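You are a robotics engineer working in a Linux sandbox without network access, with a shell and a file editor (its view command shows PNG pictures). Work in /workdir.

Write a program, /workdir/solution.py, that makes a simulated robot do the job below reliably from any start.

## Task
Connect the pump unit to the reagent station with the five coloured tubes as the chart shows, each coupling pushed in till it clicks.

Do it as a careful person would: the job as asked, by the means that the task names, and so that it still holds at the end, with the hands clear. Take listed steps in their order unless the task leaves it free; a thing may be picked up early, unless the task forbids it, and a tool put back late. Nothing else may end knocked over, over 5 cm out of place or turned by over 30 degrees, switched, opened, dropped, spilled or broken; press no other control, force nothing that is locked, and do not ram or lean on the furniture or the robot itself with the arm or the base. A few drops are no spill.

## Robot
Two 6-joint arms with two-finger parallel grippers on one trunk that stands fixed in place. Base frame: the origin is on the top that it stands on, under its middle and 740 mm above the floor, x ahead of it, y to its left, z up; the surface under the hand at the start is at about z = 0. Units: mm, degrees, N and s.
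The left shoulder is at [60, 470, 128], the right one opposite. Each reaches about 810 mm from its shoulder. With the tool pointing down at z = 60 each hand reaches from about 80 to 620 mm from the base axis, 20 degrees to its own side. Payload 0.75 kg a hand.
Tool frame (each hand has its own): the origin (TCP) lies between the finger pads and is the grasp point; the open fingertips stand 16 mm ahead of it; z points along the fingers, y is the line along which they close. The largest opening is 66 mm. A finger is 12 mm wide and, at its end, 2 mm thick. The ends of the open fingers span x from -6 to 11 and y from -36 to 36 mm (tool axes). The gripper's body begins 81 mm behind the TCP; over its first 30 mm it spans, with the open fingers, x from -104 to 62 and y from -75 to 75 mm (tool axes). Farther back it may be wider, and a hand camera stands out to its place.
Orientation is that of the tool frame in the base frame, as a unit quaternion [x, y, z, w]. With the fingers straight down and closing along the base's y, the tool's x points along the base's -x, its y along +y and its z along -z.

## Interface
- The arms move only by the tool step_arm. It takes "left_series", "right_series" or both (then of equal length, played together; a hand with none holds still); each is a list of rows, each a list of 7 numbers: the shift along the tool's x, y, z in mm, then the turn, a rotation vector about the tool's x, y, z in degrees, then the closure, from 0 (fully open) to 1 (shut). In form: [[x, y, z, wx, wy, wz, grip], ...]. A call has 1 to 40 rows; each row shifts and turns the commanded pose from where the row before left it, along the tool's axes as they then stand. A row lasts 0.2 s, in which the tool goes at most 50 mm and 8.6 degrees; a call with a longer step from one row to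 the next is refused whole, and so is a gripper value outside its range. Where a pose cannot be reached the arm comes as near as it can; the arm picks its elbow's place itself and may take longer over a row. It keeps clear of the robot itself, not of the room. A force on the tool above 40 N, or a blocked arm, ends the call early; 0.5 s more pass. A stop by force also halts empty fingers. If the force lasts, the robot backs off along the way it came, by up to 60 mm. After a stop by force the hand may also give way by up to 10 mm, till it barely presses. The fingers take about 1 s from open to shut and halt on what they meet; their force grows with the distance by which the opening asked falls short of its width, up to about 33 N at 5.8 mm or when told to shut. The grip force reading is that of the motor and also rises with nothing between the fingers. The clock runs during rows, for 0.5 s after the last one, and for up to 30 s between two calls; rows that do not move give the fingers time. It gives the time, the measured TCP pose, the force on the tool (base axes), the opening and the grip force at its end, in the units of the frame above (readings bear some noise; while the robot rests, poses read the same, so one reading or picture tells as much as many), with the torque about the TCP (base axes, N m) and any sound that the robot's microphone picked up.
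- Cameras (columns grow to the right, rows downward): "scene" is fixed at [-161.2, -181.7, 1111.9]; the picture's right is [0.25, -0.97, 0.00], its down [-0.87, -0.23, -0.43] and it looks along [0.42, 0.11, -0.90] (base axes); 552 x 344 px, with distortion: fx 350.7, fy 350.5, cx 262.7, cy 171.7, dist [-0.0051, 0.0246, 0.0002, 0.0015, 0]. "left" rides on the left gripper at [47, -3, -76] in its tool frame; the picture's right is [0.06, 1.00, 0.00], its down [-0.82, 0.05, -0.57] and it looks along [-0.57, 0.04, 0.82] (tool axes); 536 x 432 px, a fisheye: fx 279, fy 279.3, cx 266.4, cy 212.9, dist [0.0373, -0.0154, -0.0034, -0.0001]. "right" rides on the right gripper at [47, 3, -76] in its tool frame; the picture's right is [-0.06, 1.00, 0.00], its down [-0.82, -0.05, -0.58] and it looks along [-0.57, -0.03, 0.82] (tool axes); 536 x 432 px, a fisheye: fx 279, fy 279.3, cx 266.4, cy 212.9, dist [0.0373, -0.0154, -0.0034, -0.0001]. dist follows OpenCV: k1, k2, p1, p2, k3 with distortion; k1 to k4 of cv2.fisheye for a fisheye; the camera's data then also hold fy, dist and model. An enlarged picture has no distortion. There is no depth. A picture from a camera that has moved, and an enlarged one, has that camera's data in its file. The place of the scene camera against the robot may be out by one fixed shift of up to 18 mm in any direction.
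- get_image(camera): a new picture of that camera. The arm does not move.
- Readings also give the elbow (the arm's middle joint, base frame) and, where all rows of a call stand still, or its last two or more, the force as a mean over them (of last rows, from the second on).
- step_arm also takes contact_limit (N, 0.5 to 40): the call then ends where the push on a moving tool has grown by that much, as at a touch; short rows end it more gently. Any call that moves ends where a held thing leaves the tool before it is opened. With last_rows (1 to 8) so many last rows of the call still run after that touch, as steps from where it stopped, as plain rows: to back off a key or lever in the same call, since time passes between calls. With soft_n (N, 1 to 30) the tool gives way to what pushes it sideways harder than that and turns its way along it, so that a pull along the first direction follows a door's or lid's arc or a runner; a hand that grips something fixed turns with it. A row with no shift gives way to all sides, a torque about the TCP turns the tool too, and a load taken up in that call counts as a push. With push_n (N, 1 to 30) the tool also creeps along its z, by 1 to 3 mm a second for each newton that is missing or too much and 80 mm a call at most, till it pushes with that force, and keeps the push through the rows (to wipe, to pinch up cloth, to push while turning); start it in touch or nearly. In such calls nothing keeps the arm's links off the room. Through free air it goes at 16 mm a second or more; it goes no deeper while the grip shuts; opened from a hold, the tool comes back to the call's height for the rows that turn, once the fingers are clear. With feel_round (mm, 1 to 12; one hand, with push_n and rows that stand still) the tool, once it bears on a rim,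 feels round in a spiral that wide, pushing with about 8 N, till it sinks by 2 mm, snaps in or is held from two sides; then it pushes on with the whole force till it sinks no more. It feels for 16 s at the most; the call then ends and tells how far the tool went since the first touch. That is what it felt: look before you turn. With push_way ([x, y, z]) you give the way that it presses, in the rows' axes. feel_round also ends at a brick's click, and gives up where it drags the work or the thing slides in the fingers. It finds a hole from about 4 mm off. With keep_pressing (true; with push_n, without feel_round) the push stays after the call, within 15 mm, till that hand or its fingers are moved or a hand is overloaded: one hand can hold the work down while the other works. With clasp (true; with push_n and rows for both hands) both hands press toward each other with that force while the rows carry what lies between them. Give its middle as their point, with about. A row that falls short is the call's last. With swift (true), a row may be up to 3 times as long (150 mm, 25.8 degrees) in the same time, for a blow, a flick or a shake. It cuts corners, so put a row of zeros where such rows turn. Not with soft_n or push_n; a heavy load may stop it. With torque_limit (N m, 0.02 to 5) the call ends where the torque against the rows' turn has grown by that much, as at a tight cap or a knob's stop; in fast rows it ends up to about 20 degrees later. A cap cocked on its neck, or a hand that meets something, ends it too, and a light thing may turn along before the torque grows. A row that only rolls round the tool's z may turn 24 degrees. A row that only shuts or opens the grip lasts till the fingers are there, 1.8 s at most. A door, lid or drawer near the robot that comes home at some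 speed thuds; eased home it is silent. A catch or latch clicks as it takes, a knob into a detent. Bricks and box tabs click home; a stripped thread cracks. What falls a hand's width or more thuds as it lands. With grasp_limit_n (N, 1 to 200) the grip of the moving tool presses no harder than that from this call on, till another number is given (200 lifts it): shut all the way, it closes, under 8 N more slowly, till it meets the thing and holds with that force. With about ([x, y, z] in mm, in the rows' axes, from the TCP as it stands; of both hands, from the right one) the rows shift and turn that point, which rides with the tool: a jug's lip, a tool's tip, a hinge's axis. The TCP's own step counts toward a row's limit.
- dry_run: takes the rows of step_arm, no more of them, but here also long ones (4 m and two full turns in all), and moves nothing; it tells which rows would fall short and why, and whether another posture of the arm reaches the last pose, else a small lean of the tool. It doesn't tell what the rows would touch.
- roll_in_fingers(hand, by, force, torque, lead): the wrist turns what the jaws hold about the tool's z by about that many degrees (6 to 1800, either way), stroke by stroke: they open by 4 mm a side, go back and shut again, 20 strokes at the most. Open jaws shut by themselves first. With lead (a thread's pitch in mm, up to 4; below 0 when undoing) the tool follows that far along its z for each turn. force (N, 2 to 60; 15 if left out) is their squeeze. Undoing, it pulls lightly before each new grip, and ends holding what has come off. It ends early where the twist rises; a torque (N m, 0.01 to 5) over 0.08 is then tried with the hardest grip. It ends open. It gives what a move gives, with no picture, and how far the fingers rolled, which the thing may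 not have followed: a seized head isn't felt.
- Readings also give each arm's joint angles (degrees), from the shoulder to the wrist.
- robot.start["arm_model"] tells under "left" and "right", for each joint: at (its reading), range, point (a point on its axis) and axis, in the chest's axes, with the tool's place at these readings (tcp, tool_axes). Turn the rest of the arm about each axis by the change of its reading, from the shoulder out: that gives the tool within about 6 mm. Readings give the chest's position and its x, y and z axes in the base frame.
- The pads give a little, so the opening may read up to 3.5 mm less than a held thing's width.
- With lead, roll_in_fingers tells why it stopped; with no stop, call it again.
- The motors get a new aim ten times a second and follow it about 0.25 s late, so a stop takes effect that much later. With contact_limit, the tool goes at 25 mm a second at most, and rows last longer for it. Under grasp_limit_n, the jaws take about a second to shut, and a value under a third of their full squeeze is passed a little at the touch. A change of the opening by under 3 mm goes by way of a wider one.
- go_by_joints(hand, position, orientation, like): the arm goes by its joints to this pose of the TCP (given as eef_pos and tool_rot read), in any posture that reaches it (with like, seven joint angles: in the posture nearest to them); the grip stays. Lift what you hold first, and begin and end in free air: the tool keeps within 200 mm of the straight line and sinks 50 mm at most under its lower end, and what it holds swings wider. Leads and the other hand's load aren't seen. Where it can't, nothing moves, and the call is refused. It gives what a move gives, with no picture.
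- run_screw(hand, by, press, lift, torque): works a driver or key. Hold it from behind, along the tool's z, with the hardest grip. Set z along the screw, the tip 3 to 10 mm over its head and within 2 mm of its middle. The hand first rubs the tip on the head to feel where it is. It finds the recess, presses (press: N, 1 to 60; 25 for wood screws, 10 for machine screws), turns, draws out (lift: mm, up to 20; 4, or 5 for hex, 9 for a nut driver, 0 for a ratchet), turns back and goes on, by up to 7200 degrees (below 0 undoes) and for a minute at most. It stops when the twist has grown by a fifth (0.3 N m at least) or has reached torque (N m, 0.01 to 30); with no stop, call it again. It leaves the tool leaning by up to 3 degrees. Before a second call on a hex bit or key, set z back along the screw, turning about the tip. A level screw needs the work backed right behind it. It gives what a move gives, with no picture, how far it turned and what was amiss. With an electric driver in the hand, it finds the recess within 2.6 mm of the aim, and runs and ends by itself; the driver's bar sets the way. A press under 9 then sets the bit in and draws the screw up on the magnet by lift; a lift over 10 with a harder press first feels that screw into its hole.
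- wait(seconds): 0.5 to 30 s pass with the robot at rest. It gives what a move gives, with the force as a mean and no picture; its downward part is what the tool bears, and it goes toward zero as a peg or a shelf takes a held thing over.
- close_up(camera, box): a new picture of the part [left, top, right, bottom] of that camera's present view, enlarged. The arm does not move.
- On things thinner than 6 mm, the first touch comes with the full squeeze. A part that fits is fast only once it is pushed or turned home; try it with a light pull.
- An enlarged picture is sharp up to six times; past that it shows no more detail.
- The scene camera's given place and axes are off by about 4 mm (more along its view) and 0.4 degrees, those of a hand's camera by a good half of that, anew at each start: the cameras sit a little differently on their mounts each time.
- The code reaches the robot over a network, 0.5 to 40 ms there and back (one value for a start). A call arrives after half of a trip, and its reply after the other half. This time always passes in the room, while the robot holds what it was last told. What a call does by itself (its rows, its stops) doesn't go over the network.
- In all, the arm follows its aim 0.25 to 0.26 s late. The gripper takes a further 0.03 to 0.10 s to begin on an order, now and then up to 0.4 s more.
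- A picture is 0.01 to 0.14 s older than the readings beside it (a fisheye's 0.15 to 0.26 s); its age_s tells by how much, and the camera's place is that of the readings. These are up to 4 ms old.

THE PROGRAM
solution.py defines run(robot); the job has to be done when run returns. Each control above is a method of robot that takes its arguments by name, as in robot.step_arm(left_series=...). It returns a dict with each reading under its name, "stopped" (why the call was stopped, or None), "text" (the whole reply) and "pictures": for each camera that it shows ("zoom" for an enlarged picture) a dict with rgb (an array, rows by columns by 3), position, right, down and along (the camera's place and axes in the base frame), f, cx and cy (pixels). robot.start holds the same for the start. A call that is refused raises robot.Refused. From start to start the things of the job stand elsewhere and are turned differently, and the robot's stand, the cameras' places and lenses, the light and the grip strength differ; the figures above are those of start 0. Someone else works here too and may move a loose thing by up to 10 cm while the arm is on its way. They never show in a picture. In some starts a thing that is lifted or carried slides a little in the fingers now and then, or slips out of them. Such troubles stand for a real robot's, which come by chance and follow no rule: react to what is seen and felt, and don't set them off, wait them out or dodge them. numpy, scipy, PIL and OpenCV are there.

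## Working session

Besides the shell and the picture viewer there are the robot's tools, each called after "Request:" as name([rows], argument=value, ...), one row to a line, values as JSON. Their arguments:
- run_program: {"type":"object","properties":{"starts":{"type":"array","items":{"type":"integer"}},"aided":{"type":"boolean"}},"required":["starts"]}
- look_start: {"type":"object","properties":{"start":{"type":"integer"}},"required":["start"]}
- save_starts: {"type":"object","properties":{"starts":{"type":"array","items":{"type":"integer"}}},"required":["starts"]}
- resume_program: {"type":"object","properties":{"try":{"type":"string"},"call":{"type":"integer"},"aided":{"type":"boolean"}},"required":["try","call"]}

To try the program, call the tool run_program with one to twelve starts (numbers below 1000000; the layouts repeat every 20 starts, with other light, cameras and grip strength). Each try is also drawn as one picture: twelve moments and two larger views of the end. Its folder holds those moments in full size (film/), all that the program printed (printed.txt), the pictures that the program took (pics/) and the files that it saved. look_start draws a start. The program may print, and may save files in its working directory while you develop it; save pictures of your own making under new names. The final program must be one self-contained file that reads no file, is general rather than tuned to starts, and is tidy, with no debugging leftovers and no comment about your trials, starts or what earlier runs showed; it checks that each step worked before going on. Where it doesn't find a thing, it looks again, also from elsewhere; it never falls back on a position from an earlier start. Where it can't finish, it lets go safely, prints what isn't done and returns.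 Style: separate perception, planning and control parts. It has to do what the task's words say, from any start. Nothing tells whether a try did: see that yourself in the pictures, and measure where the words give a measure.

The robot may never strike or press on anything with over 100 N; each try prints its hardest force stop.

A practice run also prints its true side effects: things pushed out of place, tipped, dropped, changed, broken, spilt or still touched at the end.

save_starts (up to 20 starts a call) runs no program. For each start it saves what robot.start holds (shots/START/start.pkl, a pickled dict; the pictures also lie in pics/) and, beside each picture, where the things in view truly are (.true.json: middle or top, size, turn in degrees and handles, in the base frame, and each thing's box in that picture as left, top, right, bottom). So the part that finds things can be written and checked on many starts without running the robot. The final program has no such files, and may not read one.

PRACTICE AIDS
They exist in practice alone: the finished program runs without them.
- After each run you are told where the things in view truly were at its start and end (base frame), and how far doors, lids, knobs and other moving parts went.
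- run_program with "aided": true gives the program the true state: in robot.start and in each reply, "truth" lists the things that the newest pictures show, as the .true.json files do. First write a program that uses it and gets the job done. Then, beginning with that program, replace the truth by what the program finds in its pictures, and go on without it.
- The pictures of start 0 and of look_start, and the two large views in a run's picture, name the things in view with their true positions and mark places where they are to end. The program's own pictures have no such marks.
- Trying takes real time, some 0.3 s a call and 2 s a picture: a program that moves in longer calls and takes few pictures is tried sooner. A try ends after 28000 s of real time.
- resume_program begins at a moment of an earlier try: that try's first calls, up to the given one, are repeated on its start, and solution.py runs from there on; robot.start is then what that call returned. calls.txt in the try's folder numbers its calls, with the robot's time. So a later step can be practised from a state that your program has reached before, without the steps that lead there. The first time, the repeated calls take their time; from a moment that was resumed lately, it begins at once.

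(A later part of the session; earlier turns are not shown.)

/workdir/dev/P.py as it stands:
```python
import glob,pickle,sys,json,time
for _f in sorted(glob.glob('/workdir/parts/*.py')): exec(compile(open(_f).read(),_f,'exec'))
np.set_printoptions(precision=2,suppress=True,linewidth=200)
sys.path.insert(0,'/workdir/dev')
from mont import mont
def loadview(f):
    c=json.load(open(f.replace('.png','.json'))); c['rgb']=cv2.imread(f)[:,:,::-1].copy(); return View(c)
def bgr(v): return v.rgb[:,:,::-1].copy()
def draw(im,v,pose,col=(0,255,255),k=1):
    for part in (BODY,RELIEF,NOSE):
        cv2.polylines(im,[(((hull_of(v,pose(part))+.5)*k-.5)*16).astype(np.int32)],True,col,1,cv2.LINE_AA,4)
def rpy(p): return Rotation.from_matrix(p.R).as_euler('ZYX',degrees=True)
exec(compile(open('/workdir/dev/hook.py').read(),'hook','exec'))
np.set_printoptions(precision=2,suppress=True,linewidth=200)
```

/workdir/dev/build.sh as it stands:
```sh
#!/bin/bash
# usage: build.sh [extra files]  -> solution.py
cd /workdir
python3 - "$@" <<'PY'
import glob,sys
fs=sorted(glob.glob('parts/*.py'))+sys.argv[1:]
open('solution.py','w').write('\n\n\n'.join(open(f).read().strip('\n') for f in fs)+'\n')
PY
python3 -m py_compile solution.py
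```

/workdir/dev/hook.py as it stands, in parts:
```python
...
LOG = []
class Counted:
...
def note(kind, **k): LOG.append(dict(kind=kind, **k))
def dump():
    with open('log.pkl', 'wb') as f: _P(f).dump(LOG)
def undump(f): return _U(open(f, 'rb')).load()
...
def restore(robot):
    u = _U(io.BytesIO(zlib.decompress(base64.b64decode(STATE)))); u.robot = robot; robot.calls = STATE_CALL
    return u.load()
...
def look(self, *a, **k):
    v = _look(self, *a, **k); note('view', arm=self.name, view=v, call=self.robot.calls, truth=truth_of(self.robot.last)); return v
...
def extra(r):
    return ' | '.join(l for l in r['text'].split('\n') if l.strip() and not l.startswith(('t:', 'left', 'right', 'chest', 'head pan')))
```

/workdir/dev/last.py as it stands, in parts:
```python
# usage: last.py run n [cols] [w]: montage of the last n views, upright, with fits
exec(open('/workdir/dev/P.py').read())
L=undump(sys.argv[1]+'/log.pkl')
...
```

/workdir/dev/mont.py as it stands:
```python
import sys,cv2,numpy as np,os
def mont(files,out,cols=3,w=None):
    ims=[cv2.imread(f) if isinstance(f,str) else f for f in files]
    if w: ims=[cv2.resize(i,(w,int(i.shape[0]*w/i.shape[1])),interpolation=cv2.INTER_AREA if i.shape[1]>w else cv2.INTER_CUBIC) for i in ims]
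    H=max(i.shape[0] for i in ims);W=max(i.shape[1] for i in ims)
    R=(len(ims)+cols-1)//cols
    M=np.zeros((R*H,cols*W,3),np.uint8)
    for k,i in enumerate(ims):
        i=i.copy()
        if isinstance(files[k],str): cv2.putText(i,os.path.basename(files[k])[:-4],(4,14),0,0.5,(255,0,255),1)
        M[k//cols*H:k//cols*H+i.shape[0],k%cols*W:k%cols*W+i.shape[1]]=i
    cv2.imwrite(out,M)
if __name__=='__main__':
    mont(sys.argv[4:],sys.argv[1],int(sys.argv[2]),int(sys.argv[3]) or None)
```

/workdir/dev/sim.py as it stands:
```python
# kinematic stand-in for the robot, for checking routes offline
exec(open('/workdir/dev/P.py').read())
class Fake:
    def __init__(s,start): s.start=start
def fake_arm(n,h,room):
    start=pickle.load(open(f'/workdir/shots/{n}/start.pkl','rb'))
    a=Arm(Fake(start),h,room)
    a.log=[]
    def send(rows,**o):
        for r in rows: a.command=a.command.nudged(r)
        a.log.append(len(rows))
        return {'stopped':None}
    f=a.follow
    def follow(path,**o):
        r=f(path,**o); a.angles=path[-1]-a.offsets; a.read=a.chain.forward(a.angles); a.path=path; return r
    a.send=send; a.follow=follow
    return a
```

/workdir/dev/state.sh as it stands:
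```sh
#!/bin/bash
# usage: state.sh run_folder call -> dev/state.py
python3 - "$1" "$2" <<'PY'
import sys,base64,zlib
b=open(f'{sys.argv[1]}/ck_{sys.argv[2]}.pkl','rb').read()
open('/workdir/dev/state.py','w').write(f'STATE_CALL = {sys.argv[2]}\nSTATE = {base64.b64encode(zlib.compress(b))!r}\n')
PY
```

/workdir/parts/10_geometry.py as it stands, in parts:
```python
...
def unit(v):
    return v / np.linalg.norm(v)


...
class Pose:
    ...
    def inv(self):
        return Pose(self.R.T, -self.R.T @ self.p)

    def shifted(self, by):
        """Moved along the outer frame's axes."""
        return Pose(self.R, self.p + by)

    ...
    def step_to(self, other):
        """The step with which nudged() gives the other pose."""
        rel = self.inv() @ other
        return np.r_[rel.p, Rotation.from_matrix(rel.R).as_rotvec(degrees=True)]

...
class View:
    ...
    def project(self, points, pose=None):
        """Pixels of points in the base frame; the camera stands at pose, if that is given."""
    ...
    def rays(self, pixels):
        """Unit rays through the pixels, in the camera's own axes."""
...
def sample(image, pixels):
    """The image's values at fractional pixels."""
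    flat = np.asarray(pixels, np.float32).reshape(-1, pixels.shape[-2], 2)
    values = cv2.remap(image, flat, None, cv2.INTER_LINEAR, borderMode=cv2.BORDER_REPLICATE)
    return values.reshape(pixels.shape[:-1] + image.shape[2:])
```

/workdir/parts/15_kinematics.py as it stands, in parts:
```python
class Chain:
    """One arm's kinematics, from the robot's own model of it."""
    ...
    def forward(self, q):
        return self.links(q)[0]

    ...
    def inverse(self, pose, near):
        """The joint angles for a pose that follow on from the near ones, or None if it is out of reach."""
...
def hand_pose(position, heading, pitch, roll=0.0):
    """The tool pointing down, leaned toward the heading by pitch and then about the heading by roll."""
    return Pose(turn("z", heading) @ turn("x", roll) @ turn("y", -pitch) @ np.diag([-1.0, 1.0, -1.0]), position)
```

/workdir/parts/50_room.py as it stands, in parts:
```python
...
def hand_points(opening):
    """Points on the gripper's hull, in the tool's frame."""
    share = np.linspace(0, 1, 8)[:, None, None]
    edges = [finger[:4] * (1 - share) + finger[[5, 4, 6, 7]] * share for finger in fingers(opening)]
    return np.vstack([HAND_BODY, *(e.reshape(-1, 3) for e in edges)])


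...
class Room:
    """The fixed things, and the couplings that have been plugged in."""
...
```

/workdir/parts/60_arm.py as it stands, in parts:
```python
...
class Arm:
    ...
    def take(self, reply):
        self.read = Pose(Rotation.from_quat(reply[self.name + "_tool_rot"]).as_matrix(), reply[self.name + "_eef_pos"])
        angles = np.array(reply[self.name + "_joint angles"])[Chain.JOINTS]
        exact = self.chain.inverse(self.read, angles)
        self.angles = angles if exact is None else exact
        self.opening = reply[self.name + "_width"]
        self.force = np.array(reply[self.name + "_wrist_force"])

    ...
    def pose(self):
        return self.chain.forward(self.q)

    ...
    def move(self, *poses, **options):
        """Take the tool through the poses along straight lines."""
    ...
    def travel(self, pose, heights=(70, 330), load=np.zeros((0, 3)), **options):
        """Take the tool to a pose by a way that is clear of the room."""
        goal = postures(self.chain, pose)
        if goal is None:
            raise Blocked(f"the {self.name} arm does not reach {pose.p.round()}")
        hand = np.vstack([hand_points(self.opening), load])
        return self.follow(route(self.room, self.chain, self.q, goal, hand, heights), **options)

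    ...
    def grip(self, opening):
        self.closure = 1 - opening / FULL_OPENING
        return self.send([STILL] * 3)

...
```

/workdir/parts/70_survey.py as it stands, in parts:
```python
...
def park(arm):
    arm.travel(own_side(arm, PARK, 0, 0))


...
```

View /workdir/v/a.png

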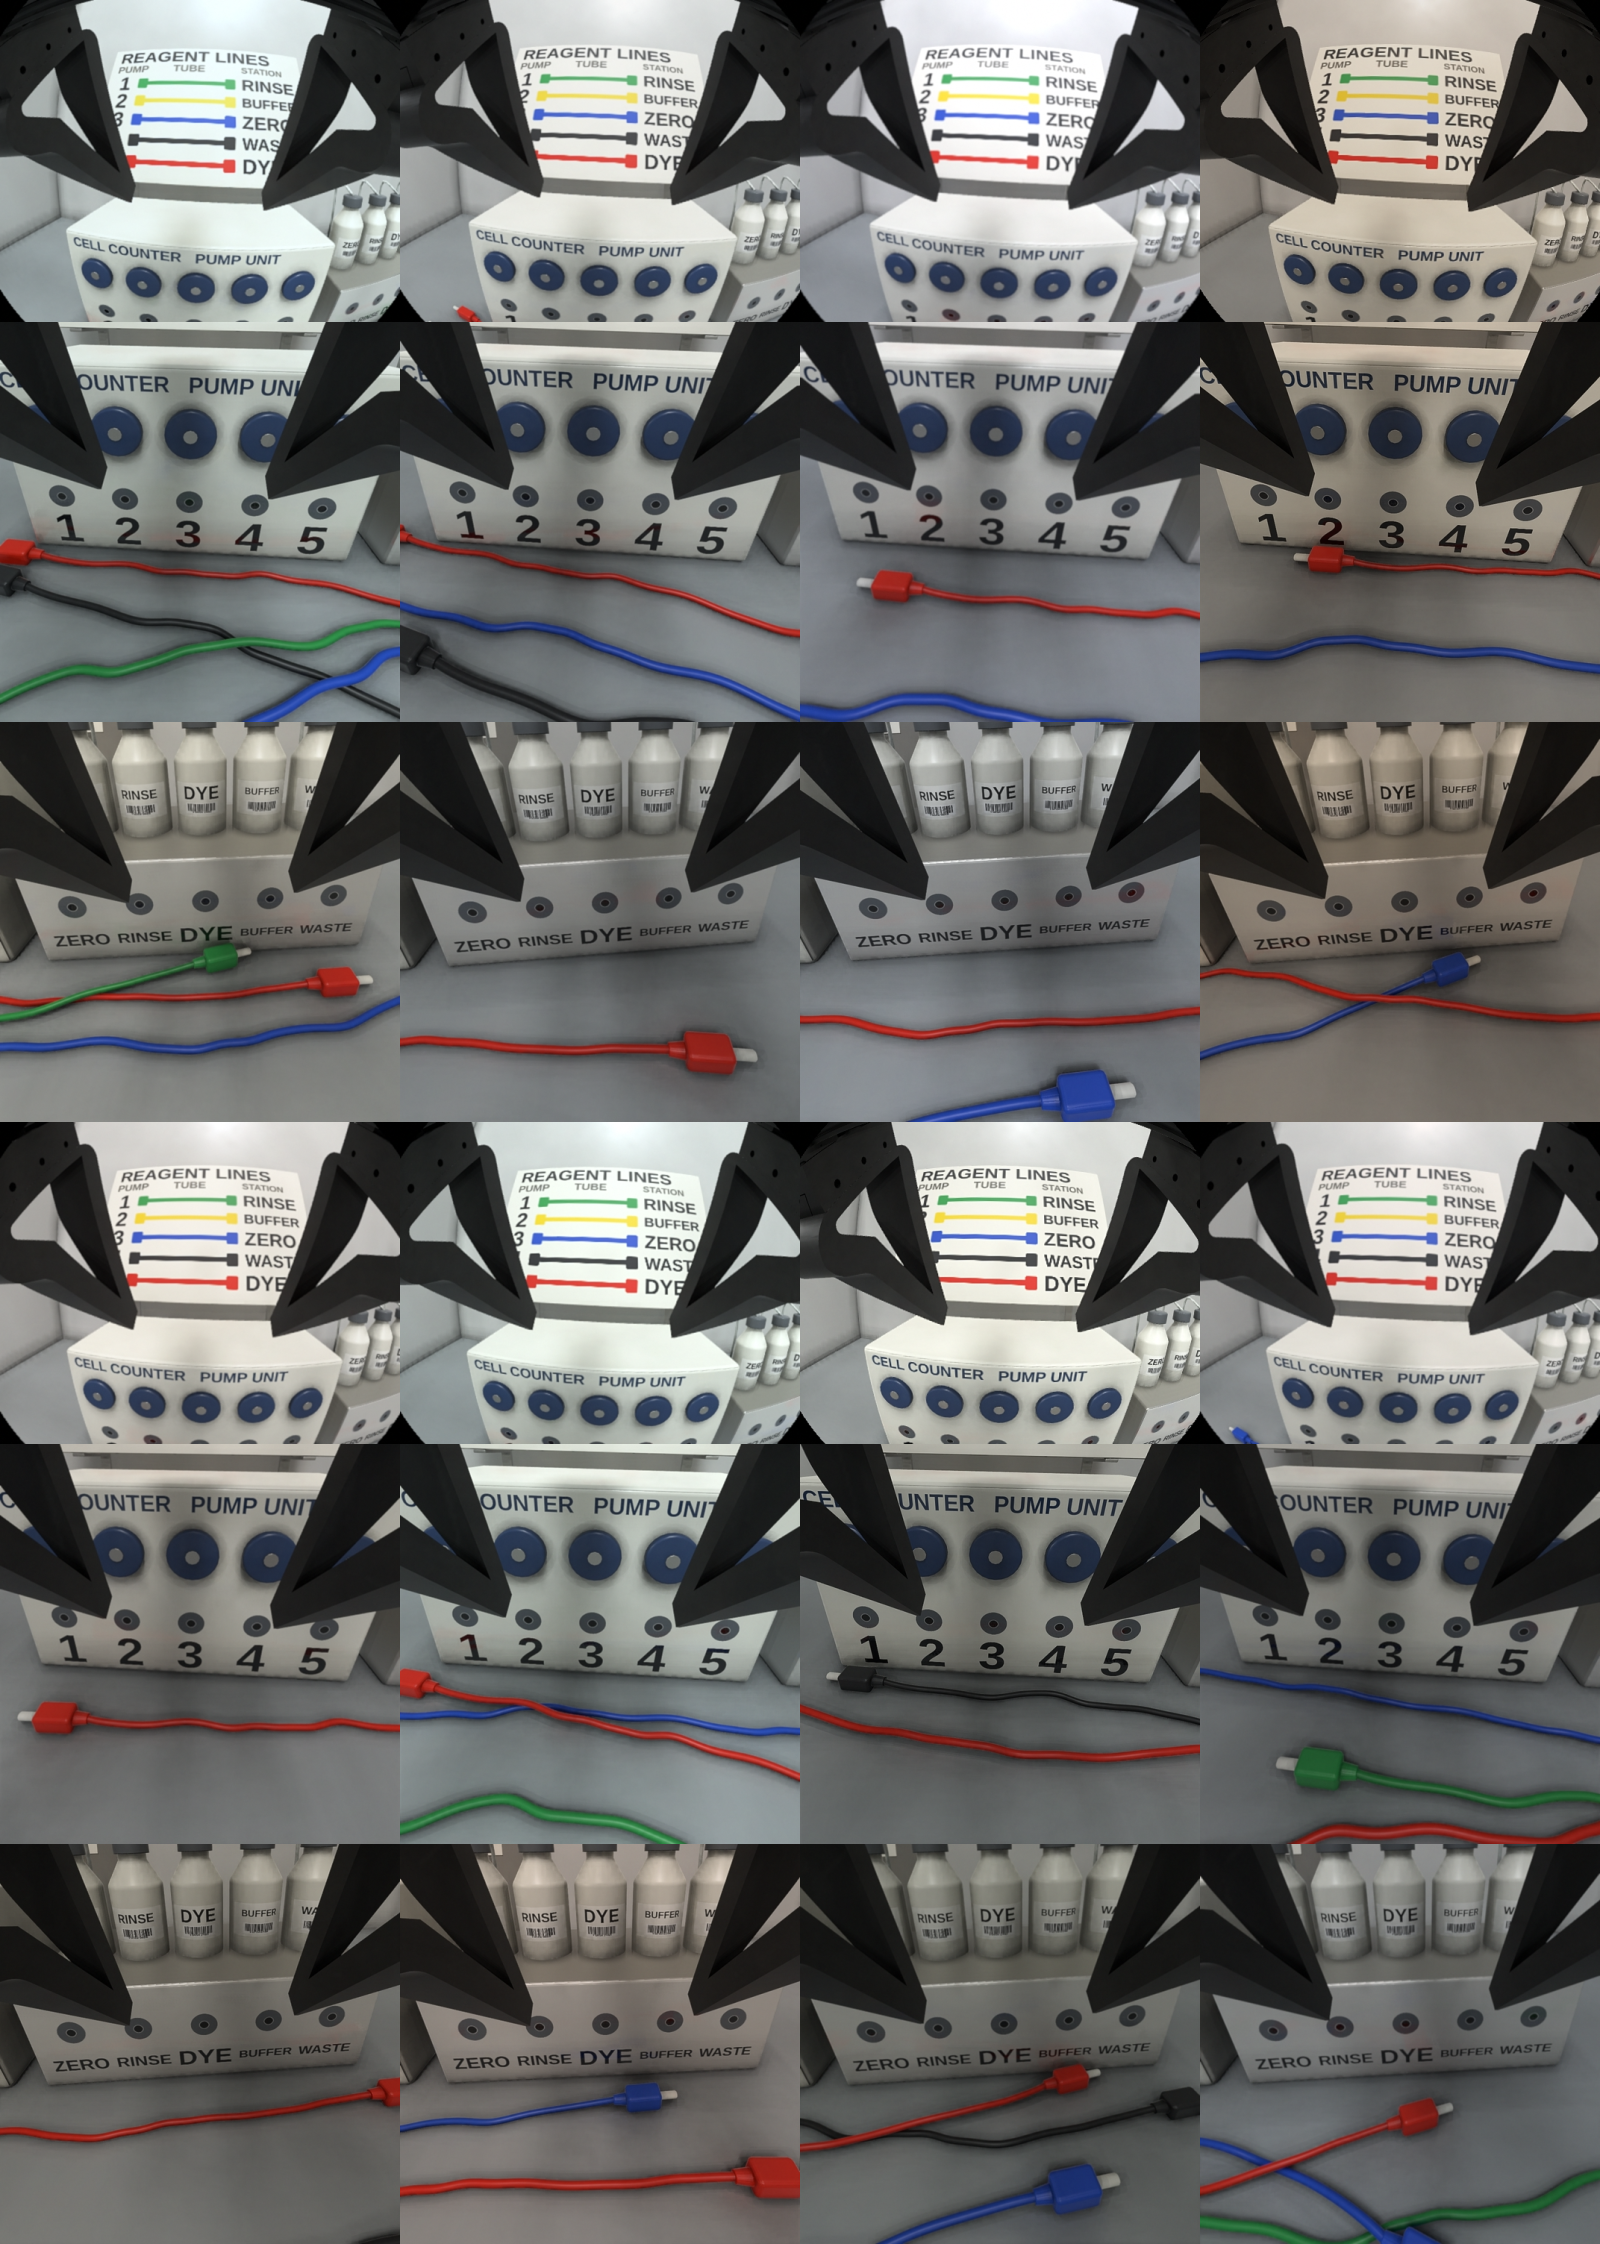

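```bash
cd /workdir; dev/state.sh runs/008_start8 30
cat > dev/e2.py <<'EOF'
def run(robot):
    robot = Counted(robot)
    room, arms, oh, cal = restore(robot)
    L, R = arms
    try:
        R.travel(hand_pose((230, -150, 190), 90, 70))
        for h, p in ((0, 0), (90, 0)):
            L.travel(hand_pose((230, 110, 120), h, p), opening=26)
            v = R.look(L.pose([(0, 0, 15), (0, 0, -200)]), 15); note('other', pose=L.pose, opening=L.opening)
        L.grip(66)
        v = R.look(L.pose([(0, 0, 15), (0, 0, -200)]), 15); note('other', pose=L.pose, opening=L.opening)
    finally:
        dump()
EOF
dev/build.sh dev/hook.py dev/state.py dev/e2.py
```

```text
(no output)
```

Request:
resume_program(try="008_start8", call=30)

```text
start 8: the program ran to its end; ended at 55 s after 7 calls; force stops 0; side effects: none; picture: runs/013_start8/film.png
truly, at the start (base frame, mm): blue tube middle [254.0, -49.0, 3.0]; blue coupling middle [249.0, 239.0, 8.0], turned -89.0 degrees; blue coupling middle [259.0, -337.0, 8.0], turned -97.0 degrees; green tube middle [179.0, -62.0, 3.0]; green coupling middle [182.0, 226.0, 8.0], turned -62.0 degrees; green coupling middle [175.0, -350.0, 8.0], turned -70.0 degrees; red tube middle [325.0, -97.0, 3.0]; red coupling middle [337.0, 190.0, 8.0], turned -48.0 degrees; red coupling middle [313.0, -385.0, 8.0], turned -49.0 degrees; yellow tube middle [106.0, 78.0, 3.0]; yellow coupling middle [158.0, 362.0, 8.0], turned -74.0 degrees; yellow coupling middle [55.0, -205.0, 8.0], turned -117.0 degrees; black tube middle [215.0, -50.0, 3.0]; black coupling middle [215.0, 238.0, 8.0], turned -66.0 degrees; black coupling middle [215.0, -338.0, 8.0], turned -72.0 degrees
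truly, at the end (base frame, mm): blue tube middle [254.0, -49.0, 3.0]; blue coupling middle [249.0, 239.0, 8.0], turned -89.0 degrees; blue coupling middle [259.0, -337.0, 8.0], turned -97.0 degrees; green tube middle [179.0, -62.0, 3.0]; green coupling middle [182.0, 226.0, 8.0], turned -62.0 degrees; green coupling middle [175.0, -350.0, 8.0], turned -70.0 degrees; red tube middle [325.0, -97.0, 3.0]; red coupling middle [337.0, 190.0, 8.0], turned -48.0 degrees; red coupling middle [313.0, -385.0, 8.0], turned -49.0 degrees; yellow tube middle [106.0, 78.0, 3.0]; yellow coupling middle [158.0, 362.0, 8.0], turned -74.0 degrees; yellow coupling middle [55.0, -205.0, 8.0], turned -117.0 degrees; black tube middle [215.0, -50.0, 3.0]; black coupling middle [215.0, 238.0, 8.0], turned -66.0 degrees; black coupling middle [215.0, -338.0, 8.0], turned -72.0 degrees
```

```bash
cd /workdir; cat > dev/t4.py <<'EOF'
exec(open('/workdir/dev/P.py').read())
L=undump('runs/013_start8/log.pkl'); ims=[]
for a,b in zip(L,L[1:]):
    if b['kind']=='other':
        v=a['view']; T=b['pose']; k=len(ims)
        u=np.arange(-130,130,.5); w=np.arange(-230,30,.5); U,W=np.meshgrid(u,w)
        P=np.stack([U,0*U,W],-1) if k==0 else np.stack([0*U+0,U,W],-1)
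        im=sample(bgr(v),v.project(T(P))); im=(255*(im/255)**0.6).astype(np.uint8)
        px=v.project(T(hand_points(b['opening'])))
        r=v.rays(px)@v.pose.R.T@T.R; o=T.inv()(v.pose.p); ax=1 if k==0 else 0
        Q=o+r*(-o[ax]/r[:,ax:ax+1])
        for q in Q: cv2.circle(im,(int((q[1-ax]+130)*2),int((q[2]+230)*2)),1,(0,0,255),-1)
        for g in range(-120,130,20): cv2.putText(im,str(g),((g+130)*2-8,12),0,0.3,(255,0,0)); cv2.line(im,((g+130)*2,14),((g+130)*2,20),(255,0,0))
        for g in range(-220,30,20): cv2.putText(im,str(g),(2,(g+230)*2+3),0,0.3,(255,0,0))
        print(o); ims.append(im)
mont(ims,'v/a.png',3)
EOF
python3 dev/t4.py
```

```text
[  -3.76 -342.    -45.89]
[343.3    2.26 -45.51]
[343.25   2.66 -45.81]
```

View /workdir/v/a.png

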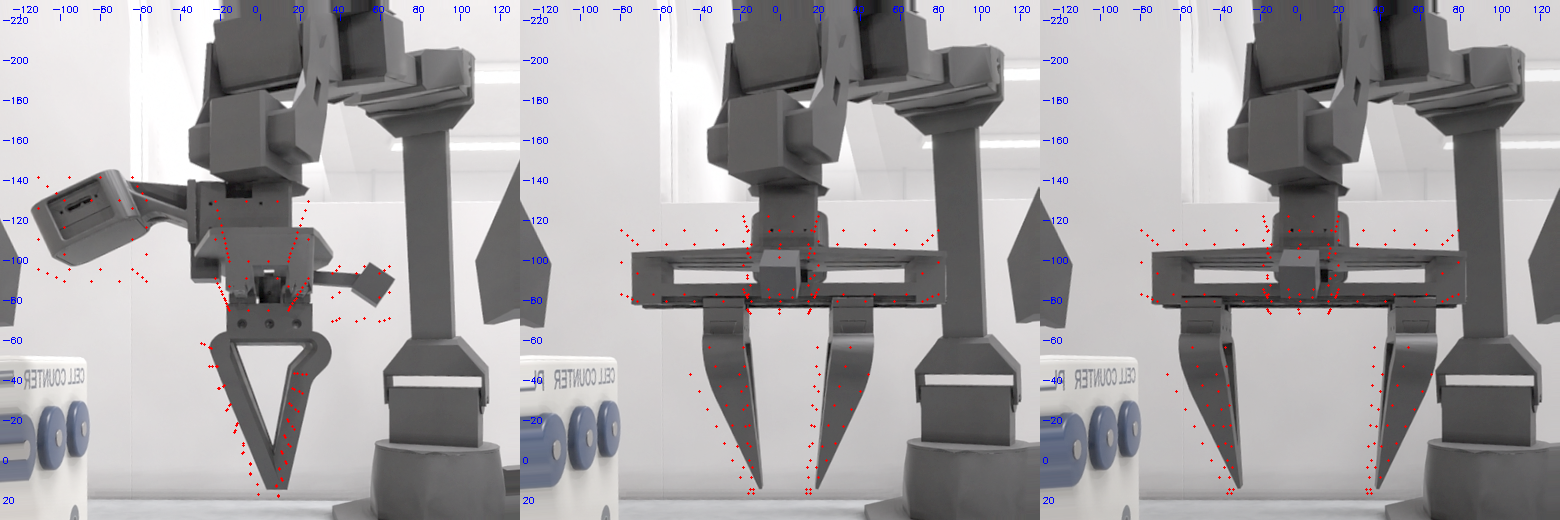

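```bash
cd /workdir; cat > dev/t5.py <<'EOF'
exec(open('/workdir/dev/sim.py').read())
for n in (0,1,2,3,4,6):
  L=undump(f'runs/012_start{n}/log.pkl')
  for h in ('left','right'):
    a=fake_arm(n,h,Room()); last=a.angles; D=[];M=[]
    for e in L:
        if e['kind']=='send' and e['arm']==h:
            q=e['angles']; D.append(a.chain.inverse(e['command'],q)-q); M.append(q-last); last=q
    D=np.array(D);M=np.array(M)
    print(n,h[0],' | '.join('%5.2f±%.2f %5.2f±%.2f'%(np.median(D[M[:,j]>3,j]),D[M[:,j]>3,j].std(),np.median(D[M[:,j]<-3,j]),D[M[:,j]<-3,j].std()) for j in range(6)))
L=undump('runs/008_start8/log.pkl'); a=fake_arm(8,'left',Room()); last=None
for e in L:
    if e['kind']=='send' and e['call']>30:
        q=e['angles']; qc=a.chain.inverse(e['command'],q)
        if last is not None: print(e['call'],e['rows'],'dcmd',qc-lc,'dq',q-last,'lag',qc-q)
        last=q; lc=qc
EOF
python3 dev/t5.py 2>/dev/null
```

```text
0 l  0.22±0.22  0.15±0.44 | -0.12±0.13 -0.69±0.34 |  0.52±0.50 -0.37±0.41 | -0.15±0.22  0.31±0.19 | -0.07±0.20 -0.37±0.47 |  0.14±0.17  0.02±0.46
0 r -0.19±0.22 -0.31±0.20 | -0.42±0.33 -0.79±0.68 |  0.24±0.57 -0.54±0.49 |  0.28±0.29  0.50±0.26 |  0.04±0.05 -0.39±0.29 |  0.19±0.27 -0.53±0.36
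1 l  0.31±0.06  1.06±0.88 |  0.37±0.12 -0.24±0.56 |  0.22±0.47 -0.68±0.58 | -0.96±0.66 -0.21±0.15 |  0.14±0.23 -0.13±0.20 |  0.21±0.22  0.88±0.74
1 r  0.07±0.02  0.86±0.93 |  0.44±0.13  0.11±0.40 | -0.22±0.55 -1.02±0.14 | -1.08±0.73  0.08±0.16 |  0.19±0.10  0.05±0.35 |  0.00±0.19  0.66±0.93
2 l  0.08±0.04  0.83±0.72 |  0.67±0.11 -0.20±0.40 | -0.04±0.47 -0.90±0.35 | -0.84±0.62 -0.02±0.10 |  0.14±0.27  0.19±0.23 | -0.02±0.27  0.84±0.77
2 r  0.27±0.04  0.56±0.45 |  0.26±0.09 -0.31±0.52 |  0.34±0.28 -0.62±0.21 | -0.70±0.61  0.18±0.14 | -0.01±0.12 -0.23±0.16 |  0.11±0.18  0.41±0.48
3 l  0.01±0.27  0.65±0.51 |  0.33±0.33 -0.21±0.35 | -0.16±0.54 -0.56±0.25 | -0.81±0.55 -0.15±0.35 |  0.10±0.21 -0.39±0.39 |  0.20±0.17  0.50±0.77
3 r  0.12±0.22  0.36±0.71 |  0.50±0.16 -0.01±0.39 |  0.21±0.45 -0.88±0.57 | -1.02±0.58 -0.08±0.23 |  0.29±0.30 -0.01±0.13 |  0.22±0.16  0.21±0.49
4 l  0.11±0.14 -0.40±0.20 | -0.14±0.17 -0.88±0.64 |  0.08±0.50 -0.63±0.21 |  0.20±0.22  0.33±0.32 | -0.13±0.23 -0.41±0.26 |  0.14±0.27 -0.34±0.41
4 r  0.20±0.10  0.72±0.62 |  0.54±0.17 -0.07±0.31 |  0.00±0.38 -0.88±0.47 | -0.98±0.56 -0.10±0.09 |  0.25±0.21 -0.03±0.29 |  0.31±0.10  0.66±0.75
6 l -0.01±0.16  0.38±0.47 |  0.30±0.25 -0.29±0.38 |  0.10±0.57 -0.79±0.26 | -0.73±0.49 -0.03±0.22 | -0.04±0.22 -0.15±0.25 |  0.10±0.22  0.17±0.60
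6 r  0.25±0.15 -0.50±0.21 | -0.40±0.29 -0.79±0.76 | -0.06±0.37 -0.81±0.55 |  0.37±0.25  0.48±0.20 |  0.17±0.23 -0.20±0.25 |  0.02±0.17 -0.90±0.15
33 4 dcmd [-0.36  3.86  2.9   0.29 -5.73  1.95] dq [ 0.01  3.79  1.78  0.52 -5.4   1.81] lag [ 0.13  0.84  0.34 -0.03  0.1   0.51]
34 2 dcmd [-0.51 -0.   -1.1  -0.4   0.4  -0.13] dq [-0.14  0.02 -0.17 -0.27  0.13  0.1 ] lag [-0.24  0.83 -0.59 -0.16  0.38  0.27]
35 2 dcmd [ 0.09 -0.    0.17  0.06  0.   -0.04] dq [ 0.02  0.11 -0.07 -0.01  0.21  0.  ] lag [-0.17  0.72 -0.36 -0.09  0.17  0.23]
36 2 dcmd [ 0.04  0.    0.03  0.05 -0.06 -0.05] dq [-0.01  0.01 -0.01 -0.01  0.   -0.01] lag [-0.11  0.71 -0.31 -0.03  0.1   0.19]
38 3 dcmd [ 0.1   2.36  2.05 -0.03 -3.71  1.17] dq [ 0.02  2.46  0.99  0.04 -3.31  1.11] lag [-0.03  0.62  0.74 -0.1  -0.3   0.25]
39 2 dcmd [ 0.08 -0.18  0.   -0.07  0.   -0.9 ] dq [-0.02  0.    0.2   0.02 -0.29 -0.24] lag [ 0.07  0.43  0.54 -0.19 -0.01 -0.41]
41 3 dcmd [-0.  0. -0. -0.  0.  0.] dq [ 0.02  0.    0.02 -0.04 -0.03 -0.13] lag [ 0.04  0.43  0.53 -0.15  0.02 -0.29]
43 4 dcmd [ 0.   -7.74 -4.07  0.09  9.52 -2.79] dq [-0.03 -6.49 -3.55 -0.06  9.68 -2.54] lag [ 0.08 -0.82  0.   -0.01 -0.14 -0.54]
45 15 dcmd [  9.64  -3.72   8.58 -31.9  -40.66 -55.44] dq [ 10.06  -3.88   7.98 -31.58 -40.38 -55.94] lag [-0.34 -0.65  0.6  -0.33 -0.41 -0.04]
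48 3 dcmd [-2.55  1.92 -2.29  0.08 -1.38 -2.57] dq [-2.53  0.86 -1.54  0.01 -1.21 -2.24] lag [-0.36  0.4  -0.15 -0.26 -0.58 -0.38]
49 2 dcmd [ 0.09 -1.2   1.1  -0.06 -0.    0.13] dq [-0.01 -0.08  0.34  0.02 -0.06 -0.16] lag [-0.26 -0.72  0.61 -0.34 -0.52 -0.08]
50 2 dcmd [-0.   -0.   -0.17  0.    0.    0.76] dq [ 0.02 -0.13  0.49 -0.4  -0.45  0.53] lag [-0.28 -0.59 -0.04  0.06 -0.07  0.15]
51 2 dcmd [-0.    0.18 -0.93  0.4   0.4  -0.9 ] dq [-0.01  0.03 -0.68  0.45  0.82 -0.27] lag [-0.27 -0.44 -0.29  0.02 -0.49 -0.48]
```

```bash
cd /workdir; cat > dev/e2.py <<'EOF'
def sync(arm):
    q = Rotation.from_matrix(arm.read.R).as_quat(); want = arm.read
    r = arm.robot.go_by_joints(hand=arm.name, position=[float(v) for v in want.p], orientation=[float(v) for v in q])
    arm.take(r); arm.command = want; print('sync', r['t'], want.step_to(arm.read), extra(r))
def run(robot):
    robot = Counted(robot)
    room, arms, oh, cal = restore(robot)
    rng = np.random.default_rng(0)
    try:
        for arm, y in zip(arms, (112, -207)):
            sync(arm)
            g = hand_pose((290, y, 75), 0, 38)
            arm.travel(g)
            for k in range(45):
                size = (1.5, 4, 12)[k % 3]
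                t = g.shifted(rng.normal(size=3) * size / 1.7) if k % 3 == 2 else arm.pose.shifted(unit(rng.normal(size=3)) * size)
                arm.move(t, speed=40); LOG[-1]['target'] = t
            park(arm)
    finally:
        dump()
EOF
dev/build.sh dev/hook.py dev/state.py dev/e2.py
```

```text
(no output)
```

Request:
resume_program(try="008_start8", call=30)

```text
start 8: the program ran to its end; ended at 157 s after 96 calls; force stops 0; side effects: none; picture: runs/014_start8/film.png
truly, at the start (base frame, mm): blue tube middle [254.0, -49.0, 3.0]; blue coupling middle [249.0, 239.0, 8.0], turned -89.0 degrees; blue coupling middle [259.0, -337.0, 8.0], turned -97.0 degrees; green tube middle [179.0, -62.0, 3.0]; green coupling middle [182.0, 226.0, 8.0], turned -62.0 degrees; green coupling middle [175.0, -350.0, 8.0], turned -70.0 degrees; red tube middle [325.0, -97.0, 3.0]; red coupling middle [337.0, 190.0, 8.0], turned -48.0 degrees; red coupling middle [313.0, -385.0, 8.0], turned -49.0 degrees; yellow tube middle [106.0, 78.0, 3.0]; yellow coupling middle [158.0, 362.0, 8.0], turned -74.0 degrees; yellow coupling middle [55.0, -205.0, 8.0], turned -117.0 degrees; black tube middle [215.0, -50.0, 3.0]; black coupling middle [215.0, 238.0, 8.0], turned -66.0 degrees; black coupling middle [215.0, -338.0, 8.0], turned -72.0 degrees
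truly, at the end (base frame, mm): blue tube middle [254.0, -49.0, 3.0]; blue coupling middle [249.0, 239.0, 8.0], turned -89.0 degrees; blue coupling middle [259.0, -337.0, 8.0], turned -97.0 degrees; green tube middle [179.0, -62.0, 3.0]; green coupling middle [182.0, 226.0, 8.0], turned -62.0 degrees; green coupling middle [175.0, -350.0, 8.0], turned -70.0 degrees; red tube middle [325.0, -97.0, 3.0]; red coupling middle [337.0, 190.0, 8.0], turned -48.0 degrees; red coupling middle [313.0, -385.0, 8.0], turned -49.0 degrees; yellow tube middle [106.0, 78.0, 3.0]; yellow coupling middle [158.0, 362.0, 8.0], turned -74.0 degrees; yellow coupling middle [55.0, -205.0, 8.0], turned -117.0 degrees; black tube middle [215.0, -50.0, 3.0]; black coupling middle [215.0, 238.0, 8.0], turned -66.0 degrees; black coupling middle [215.0, -338.0, 8.0], turned -72.0 degrees
sync 43.2 [-0.6  0.   1.7  0.1  0.2 -0. ] 
sync 100.2 [-0.5 -0.4  1.5 -0.1  0.3  0. ]
```

```bash
cd /workdir; cat > dev/t5.py <<'EOF'
exec(open('/workdir/dev/sim.py').read())
import matplotlib; matplotlib.use('Agg'); import matplotlib.pyplot as plt
L=undump('runs/014_start8/log.pkl'); fig,ax=plt.subplots(2,6,figsize=(18,6))
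for i,h in enumerate(('left','right')):
    a=fake_arm(8,h,Room()); S=[e for e in L if e['kind']=='send' and e['arm']==h][:-1]
    q=np.array([e['angles'] for e in S]); qc=np.array([a.chain.inverse(e['command'],e['angles']) for e in S])
    E=np.array([e['pose'].p-e['target'].p for e in S if 'target' in e])
    for k in range(3): print(h,k,E[k::3].mean(0),E[k::3].std(0))
    for j in range(6):
        ax[i,j].scatter((qc[1:]-q[:-1])[:,j],(qc-q)[1:,j],s=10); ax[i,j].set_xlim(-3,3); ax[i,j].set_ylim(-1.2,1.2); ax[i,j].grid()
plt.tight_layout(); plt.savefig('v/a.png',dpi=80)
EOF
python3 dev/t5.py
```

```text
Traceback (most recent call last):
  File "/workdir/dev/t5.py", line 2, in <module>
    import matplotlib; matplotlib.use('Agg'); import matplotlib.pyplot as plt
    ^^^^^^^^^^^^^^^^^
ModuleNotFoundError: No module named 'matplotlib'
```

View /workdir/v/a.png

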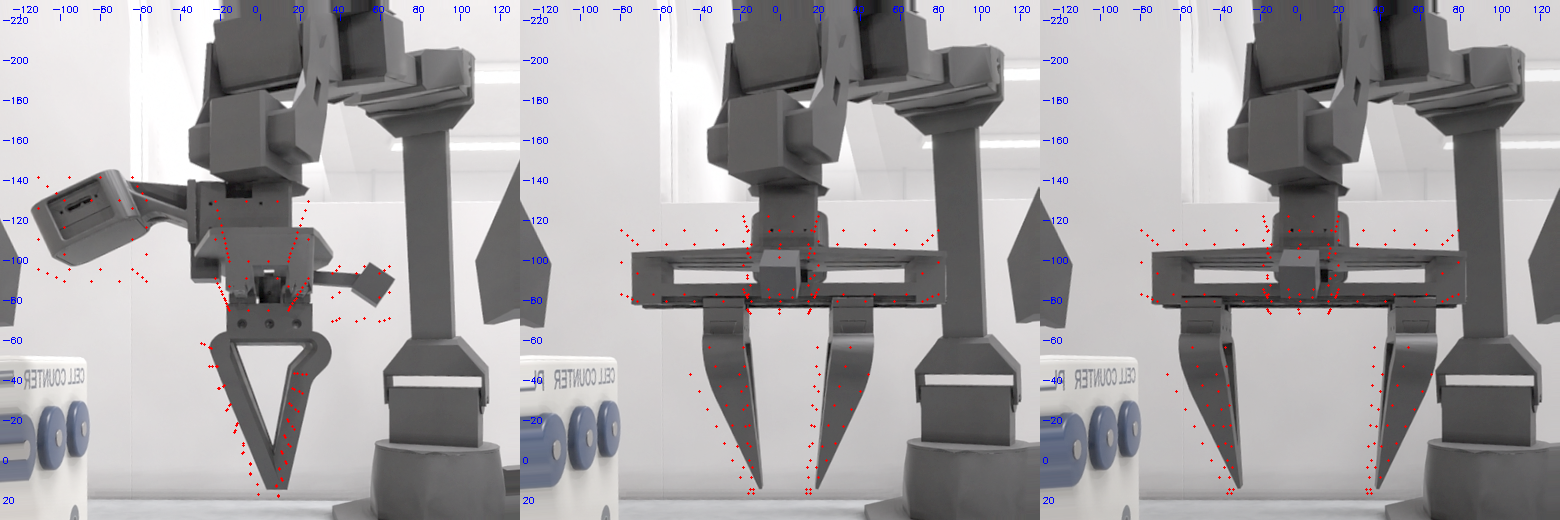

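```bash
cd /workdir; cat > dev/t5.py <<'EOF'
exec(open('/workdir/dev/sim.py').read())
L=undump('runs/014_start8/log.pkl'); ims=[]
for i,h in enumerate(('left','right')):
    a=fake_arm(8,h,Room()); S=[e for e in L if e['kind']=='send' and e['arm']==h][:-1]
    q=np.array([e['angles'] for e in S]); qc=np.array([a.chain.inverse(e['command'],e['angles']) for e in S])
    E=np.array([e['pose'].p-e['target'].p for e in S if 'target' in e])
    for k in range(3): print(h,k,E[k::3].mean(0),E[k::3].std(0))
    for j in range(6):
        im=np.full((240,240,3),255,np.uint8)
        for g in (-1,-.5,0,.5,1): cv2.line(im,(0,int(120-g*100)),(240,int(120-g*100)),(200,200,200)); cv2.line(im,(int(120+g*100),0),(int(120+g*100),240),(200,200,200))
        for x,y in zip((qc[1:]-q[:-1])[:,j],(qc-q)[1:,j]): cv2.circle(im,(int(120+np.clip(x,-2.3,2.3)*50),int(120-y*100)),2,(200,0,0),-1)
        cv2.rectangle(im,(0,0),(239,239),(0,0,0)); ims.append(im)
mont(ims,'v/a.png',6)
EOF
python3 dev/t5.py
```

```text
left 0 [-1.24  1.68 -2.88] [0.93 1.87 1.73]
left 1 [-1.76  3.3  -6.81] [0.81 1.29 2.61]
left 2 [-1.7   2.92 -9.1 ] [0.64 1.31 1.21]
right 0 [-1.15 -2.28 -4.24] [0.9  1.34 2.44]
right 1 [-1.15 -3.15 -5.68] [0.92 1.19 2.17]
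right 2 [-1.12 -2.82 -5.2 ] [0.7  1.37 1.03]
```

View /workdir/v/a.png

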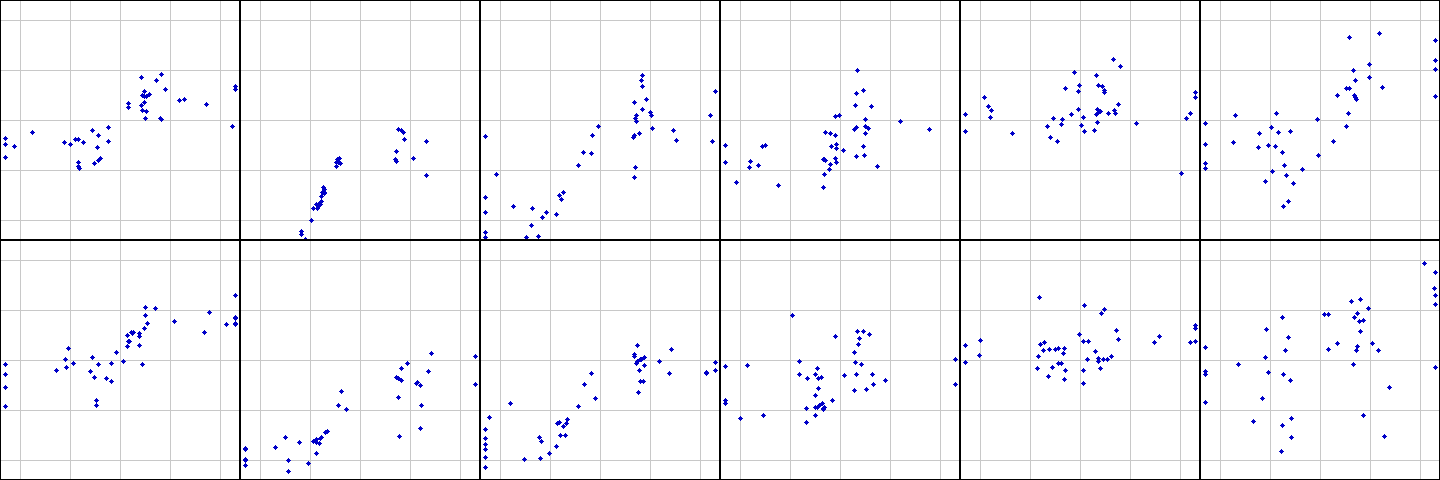

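```bash
cd /workdir; cat > dev/t5.py <<'EOF'
exec(open('/workdir/dev/sim.py').read())
L=undump('runs/014_start8/log.pkl')
for i,h in enumerate(('left','right')):
    a=fake_arm(8,h,Room()); S=[e for e in L if e['kind']=='send' and e['arm']==h][:-1]
    q=np.array([e['angles'] for e in S]); qr=np.array([np.array(e['reply'][h+'_joint angles'])[Chain.JOINTS] for e in S]); qc=np.array([a.chain.inverse(e['command'],e['angles']) for e in S])
    print(h,(q-qr).mean(0),(q-qr).std(0))
    E=np.array([a.chain.forward(x).step_to(e['read']) for x,e in zip(qr,S)]); print(E.mean(0),E.std(0))
    push=(qc[1:]-q[:-1]); lag=(qc-qr)[1:]; dq=np.diff(qr,axis=0)
    for j in range(6):
        up,dn=dq[:,j]>0.25,dq[:,j]<-0.25
        print(j,'up %.2f±%.2f dn %.2f±%.2f'%(lag[up,j].mean(),lag[up,j].std(),lag[dn,j].mean(),lag[dn,j].std()))
print(a.robot.start['arm_model']['left']['axis'],S[3]['reply']['right_tool_rot'],S[3]['reply']['right_joint angles'])
EOF
python3 dev/t5.py
```

```text
left [ 0.   -0.01  0.02 -0.02 -0.01  0.03] [0.04 0.04 0.06 0.07 0.07 0.1 ]
[ 0.01  0.06  0.02 -0.   -0.01 -0.01] [0.26 0.19 0.2  0.06 0.05 0.07]
0 up 0.19±0.14 dn -0.25±0.09
1 up -0.30±0.16 dn -1.56±0.13
2 up 0.03±0.25 dn -0.84±0.29
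3 up -0.20±0.19 dn -0.45±0.17
4 up 0.10±0.21 dn 0.06±0.22
5 up 0.36±0.27 dn -0.24±0.17
right [ 0.05 -0.    0.02  0.    0.03  0.05] [0.05 0.04 0.05 0.08 0.06 0.11]
[ 0.21  0.02 -0.11  0.01 -0.    0.  ] [0.24 0.24 0.18 0.06 0.05 0.06]
0 up 0.41±0.14 dn -0.06±0.14
1 up -0.26±0.23 dn -1.07±0.18
2 up -0.03±0.14 dn -0.80±0.13
3 up -0.11±0.18 dn -0.21±0.27
4 up 0.17±0.12 dn 0.13±0.18
5 up 0.32±0.44 dn -0.03±0.33
[[0.0, 0.0, -1.0], [0.8672, 0.498, 0.0], [0.0, 0.0, 0.0], [0.8672, 0.498, 0.0], [-0.4471, 0.7785, -0.4406], [0.8675, 0.4974, -0.0013], [0.0116, -0.0176, 0.9998]] [-0.006, 0.947, -0.036, 0.32] [66.0, 1.0, 0.0, 130.0, -50.7, 48.4, 99.9]
```

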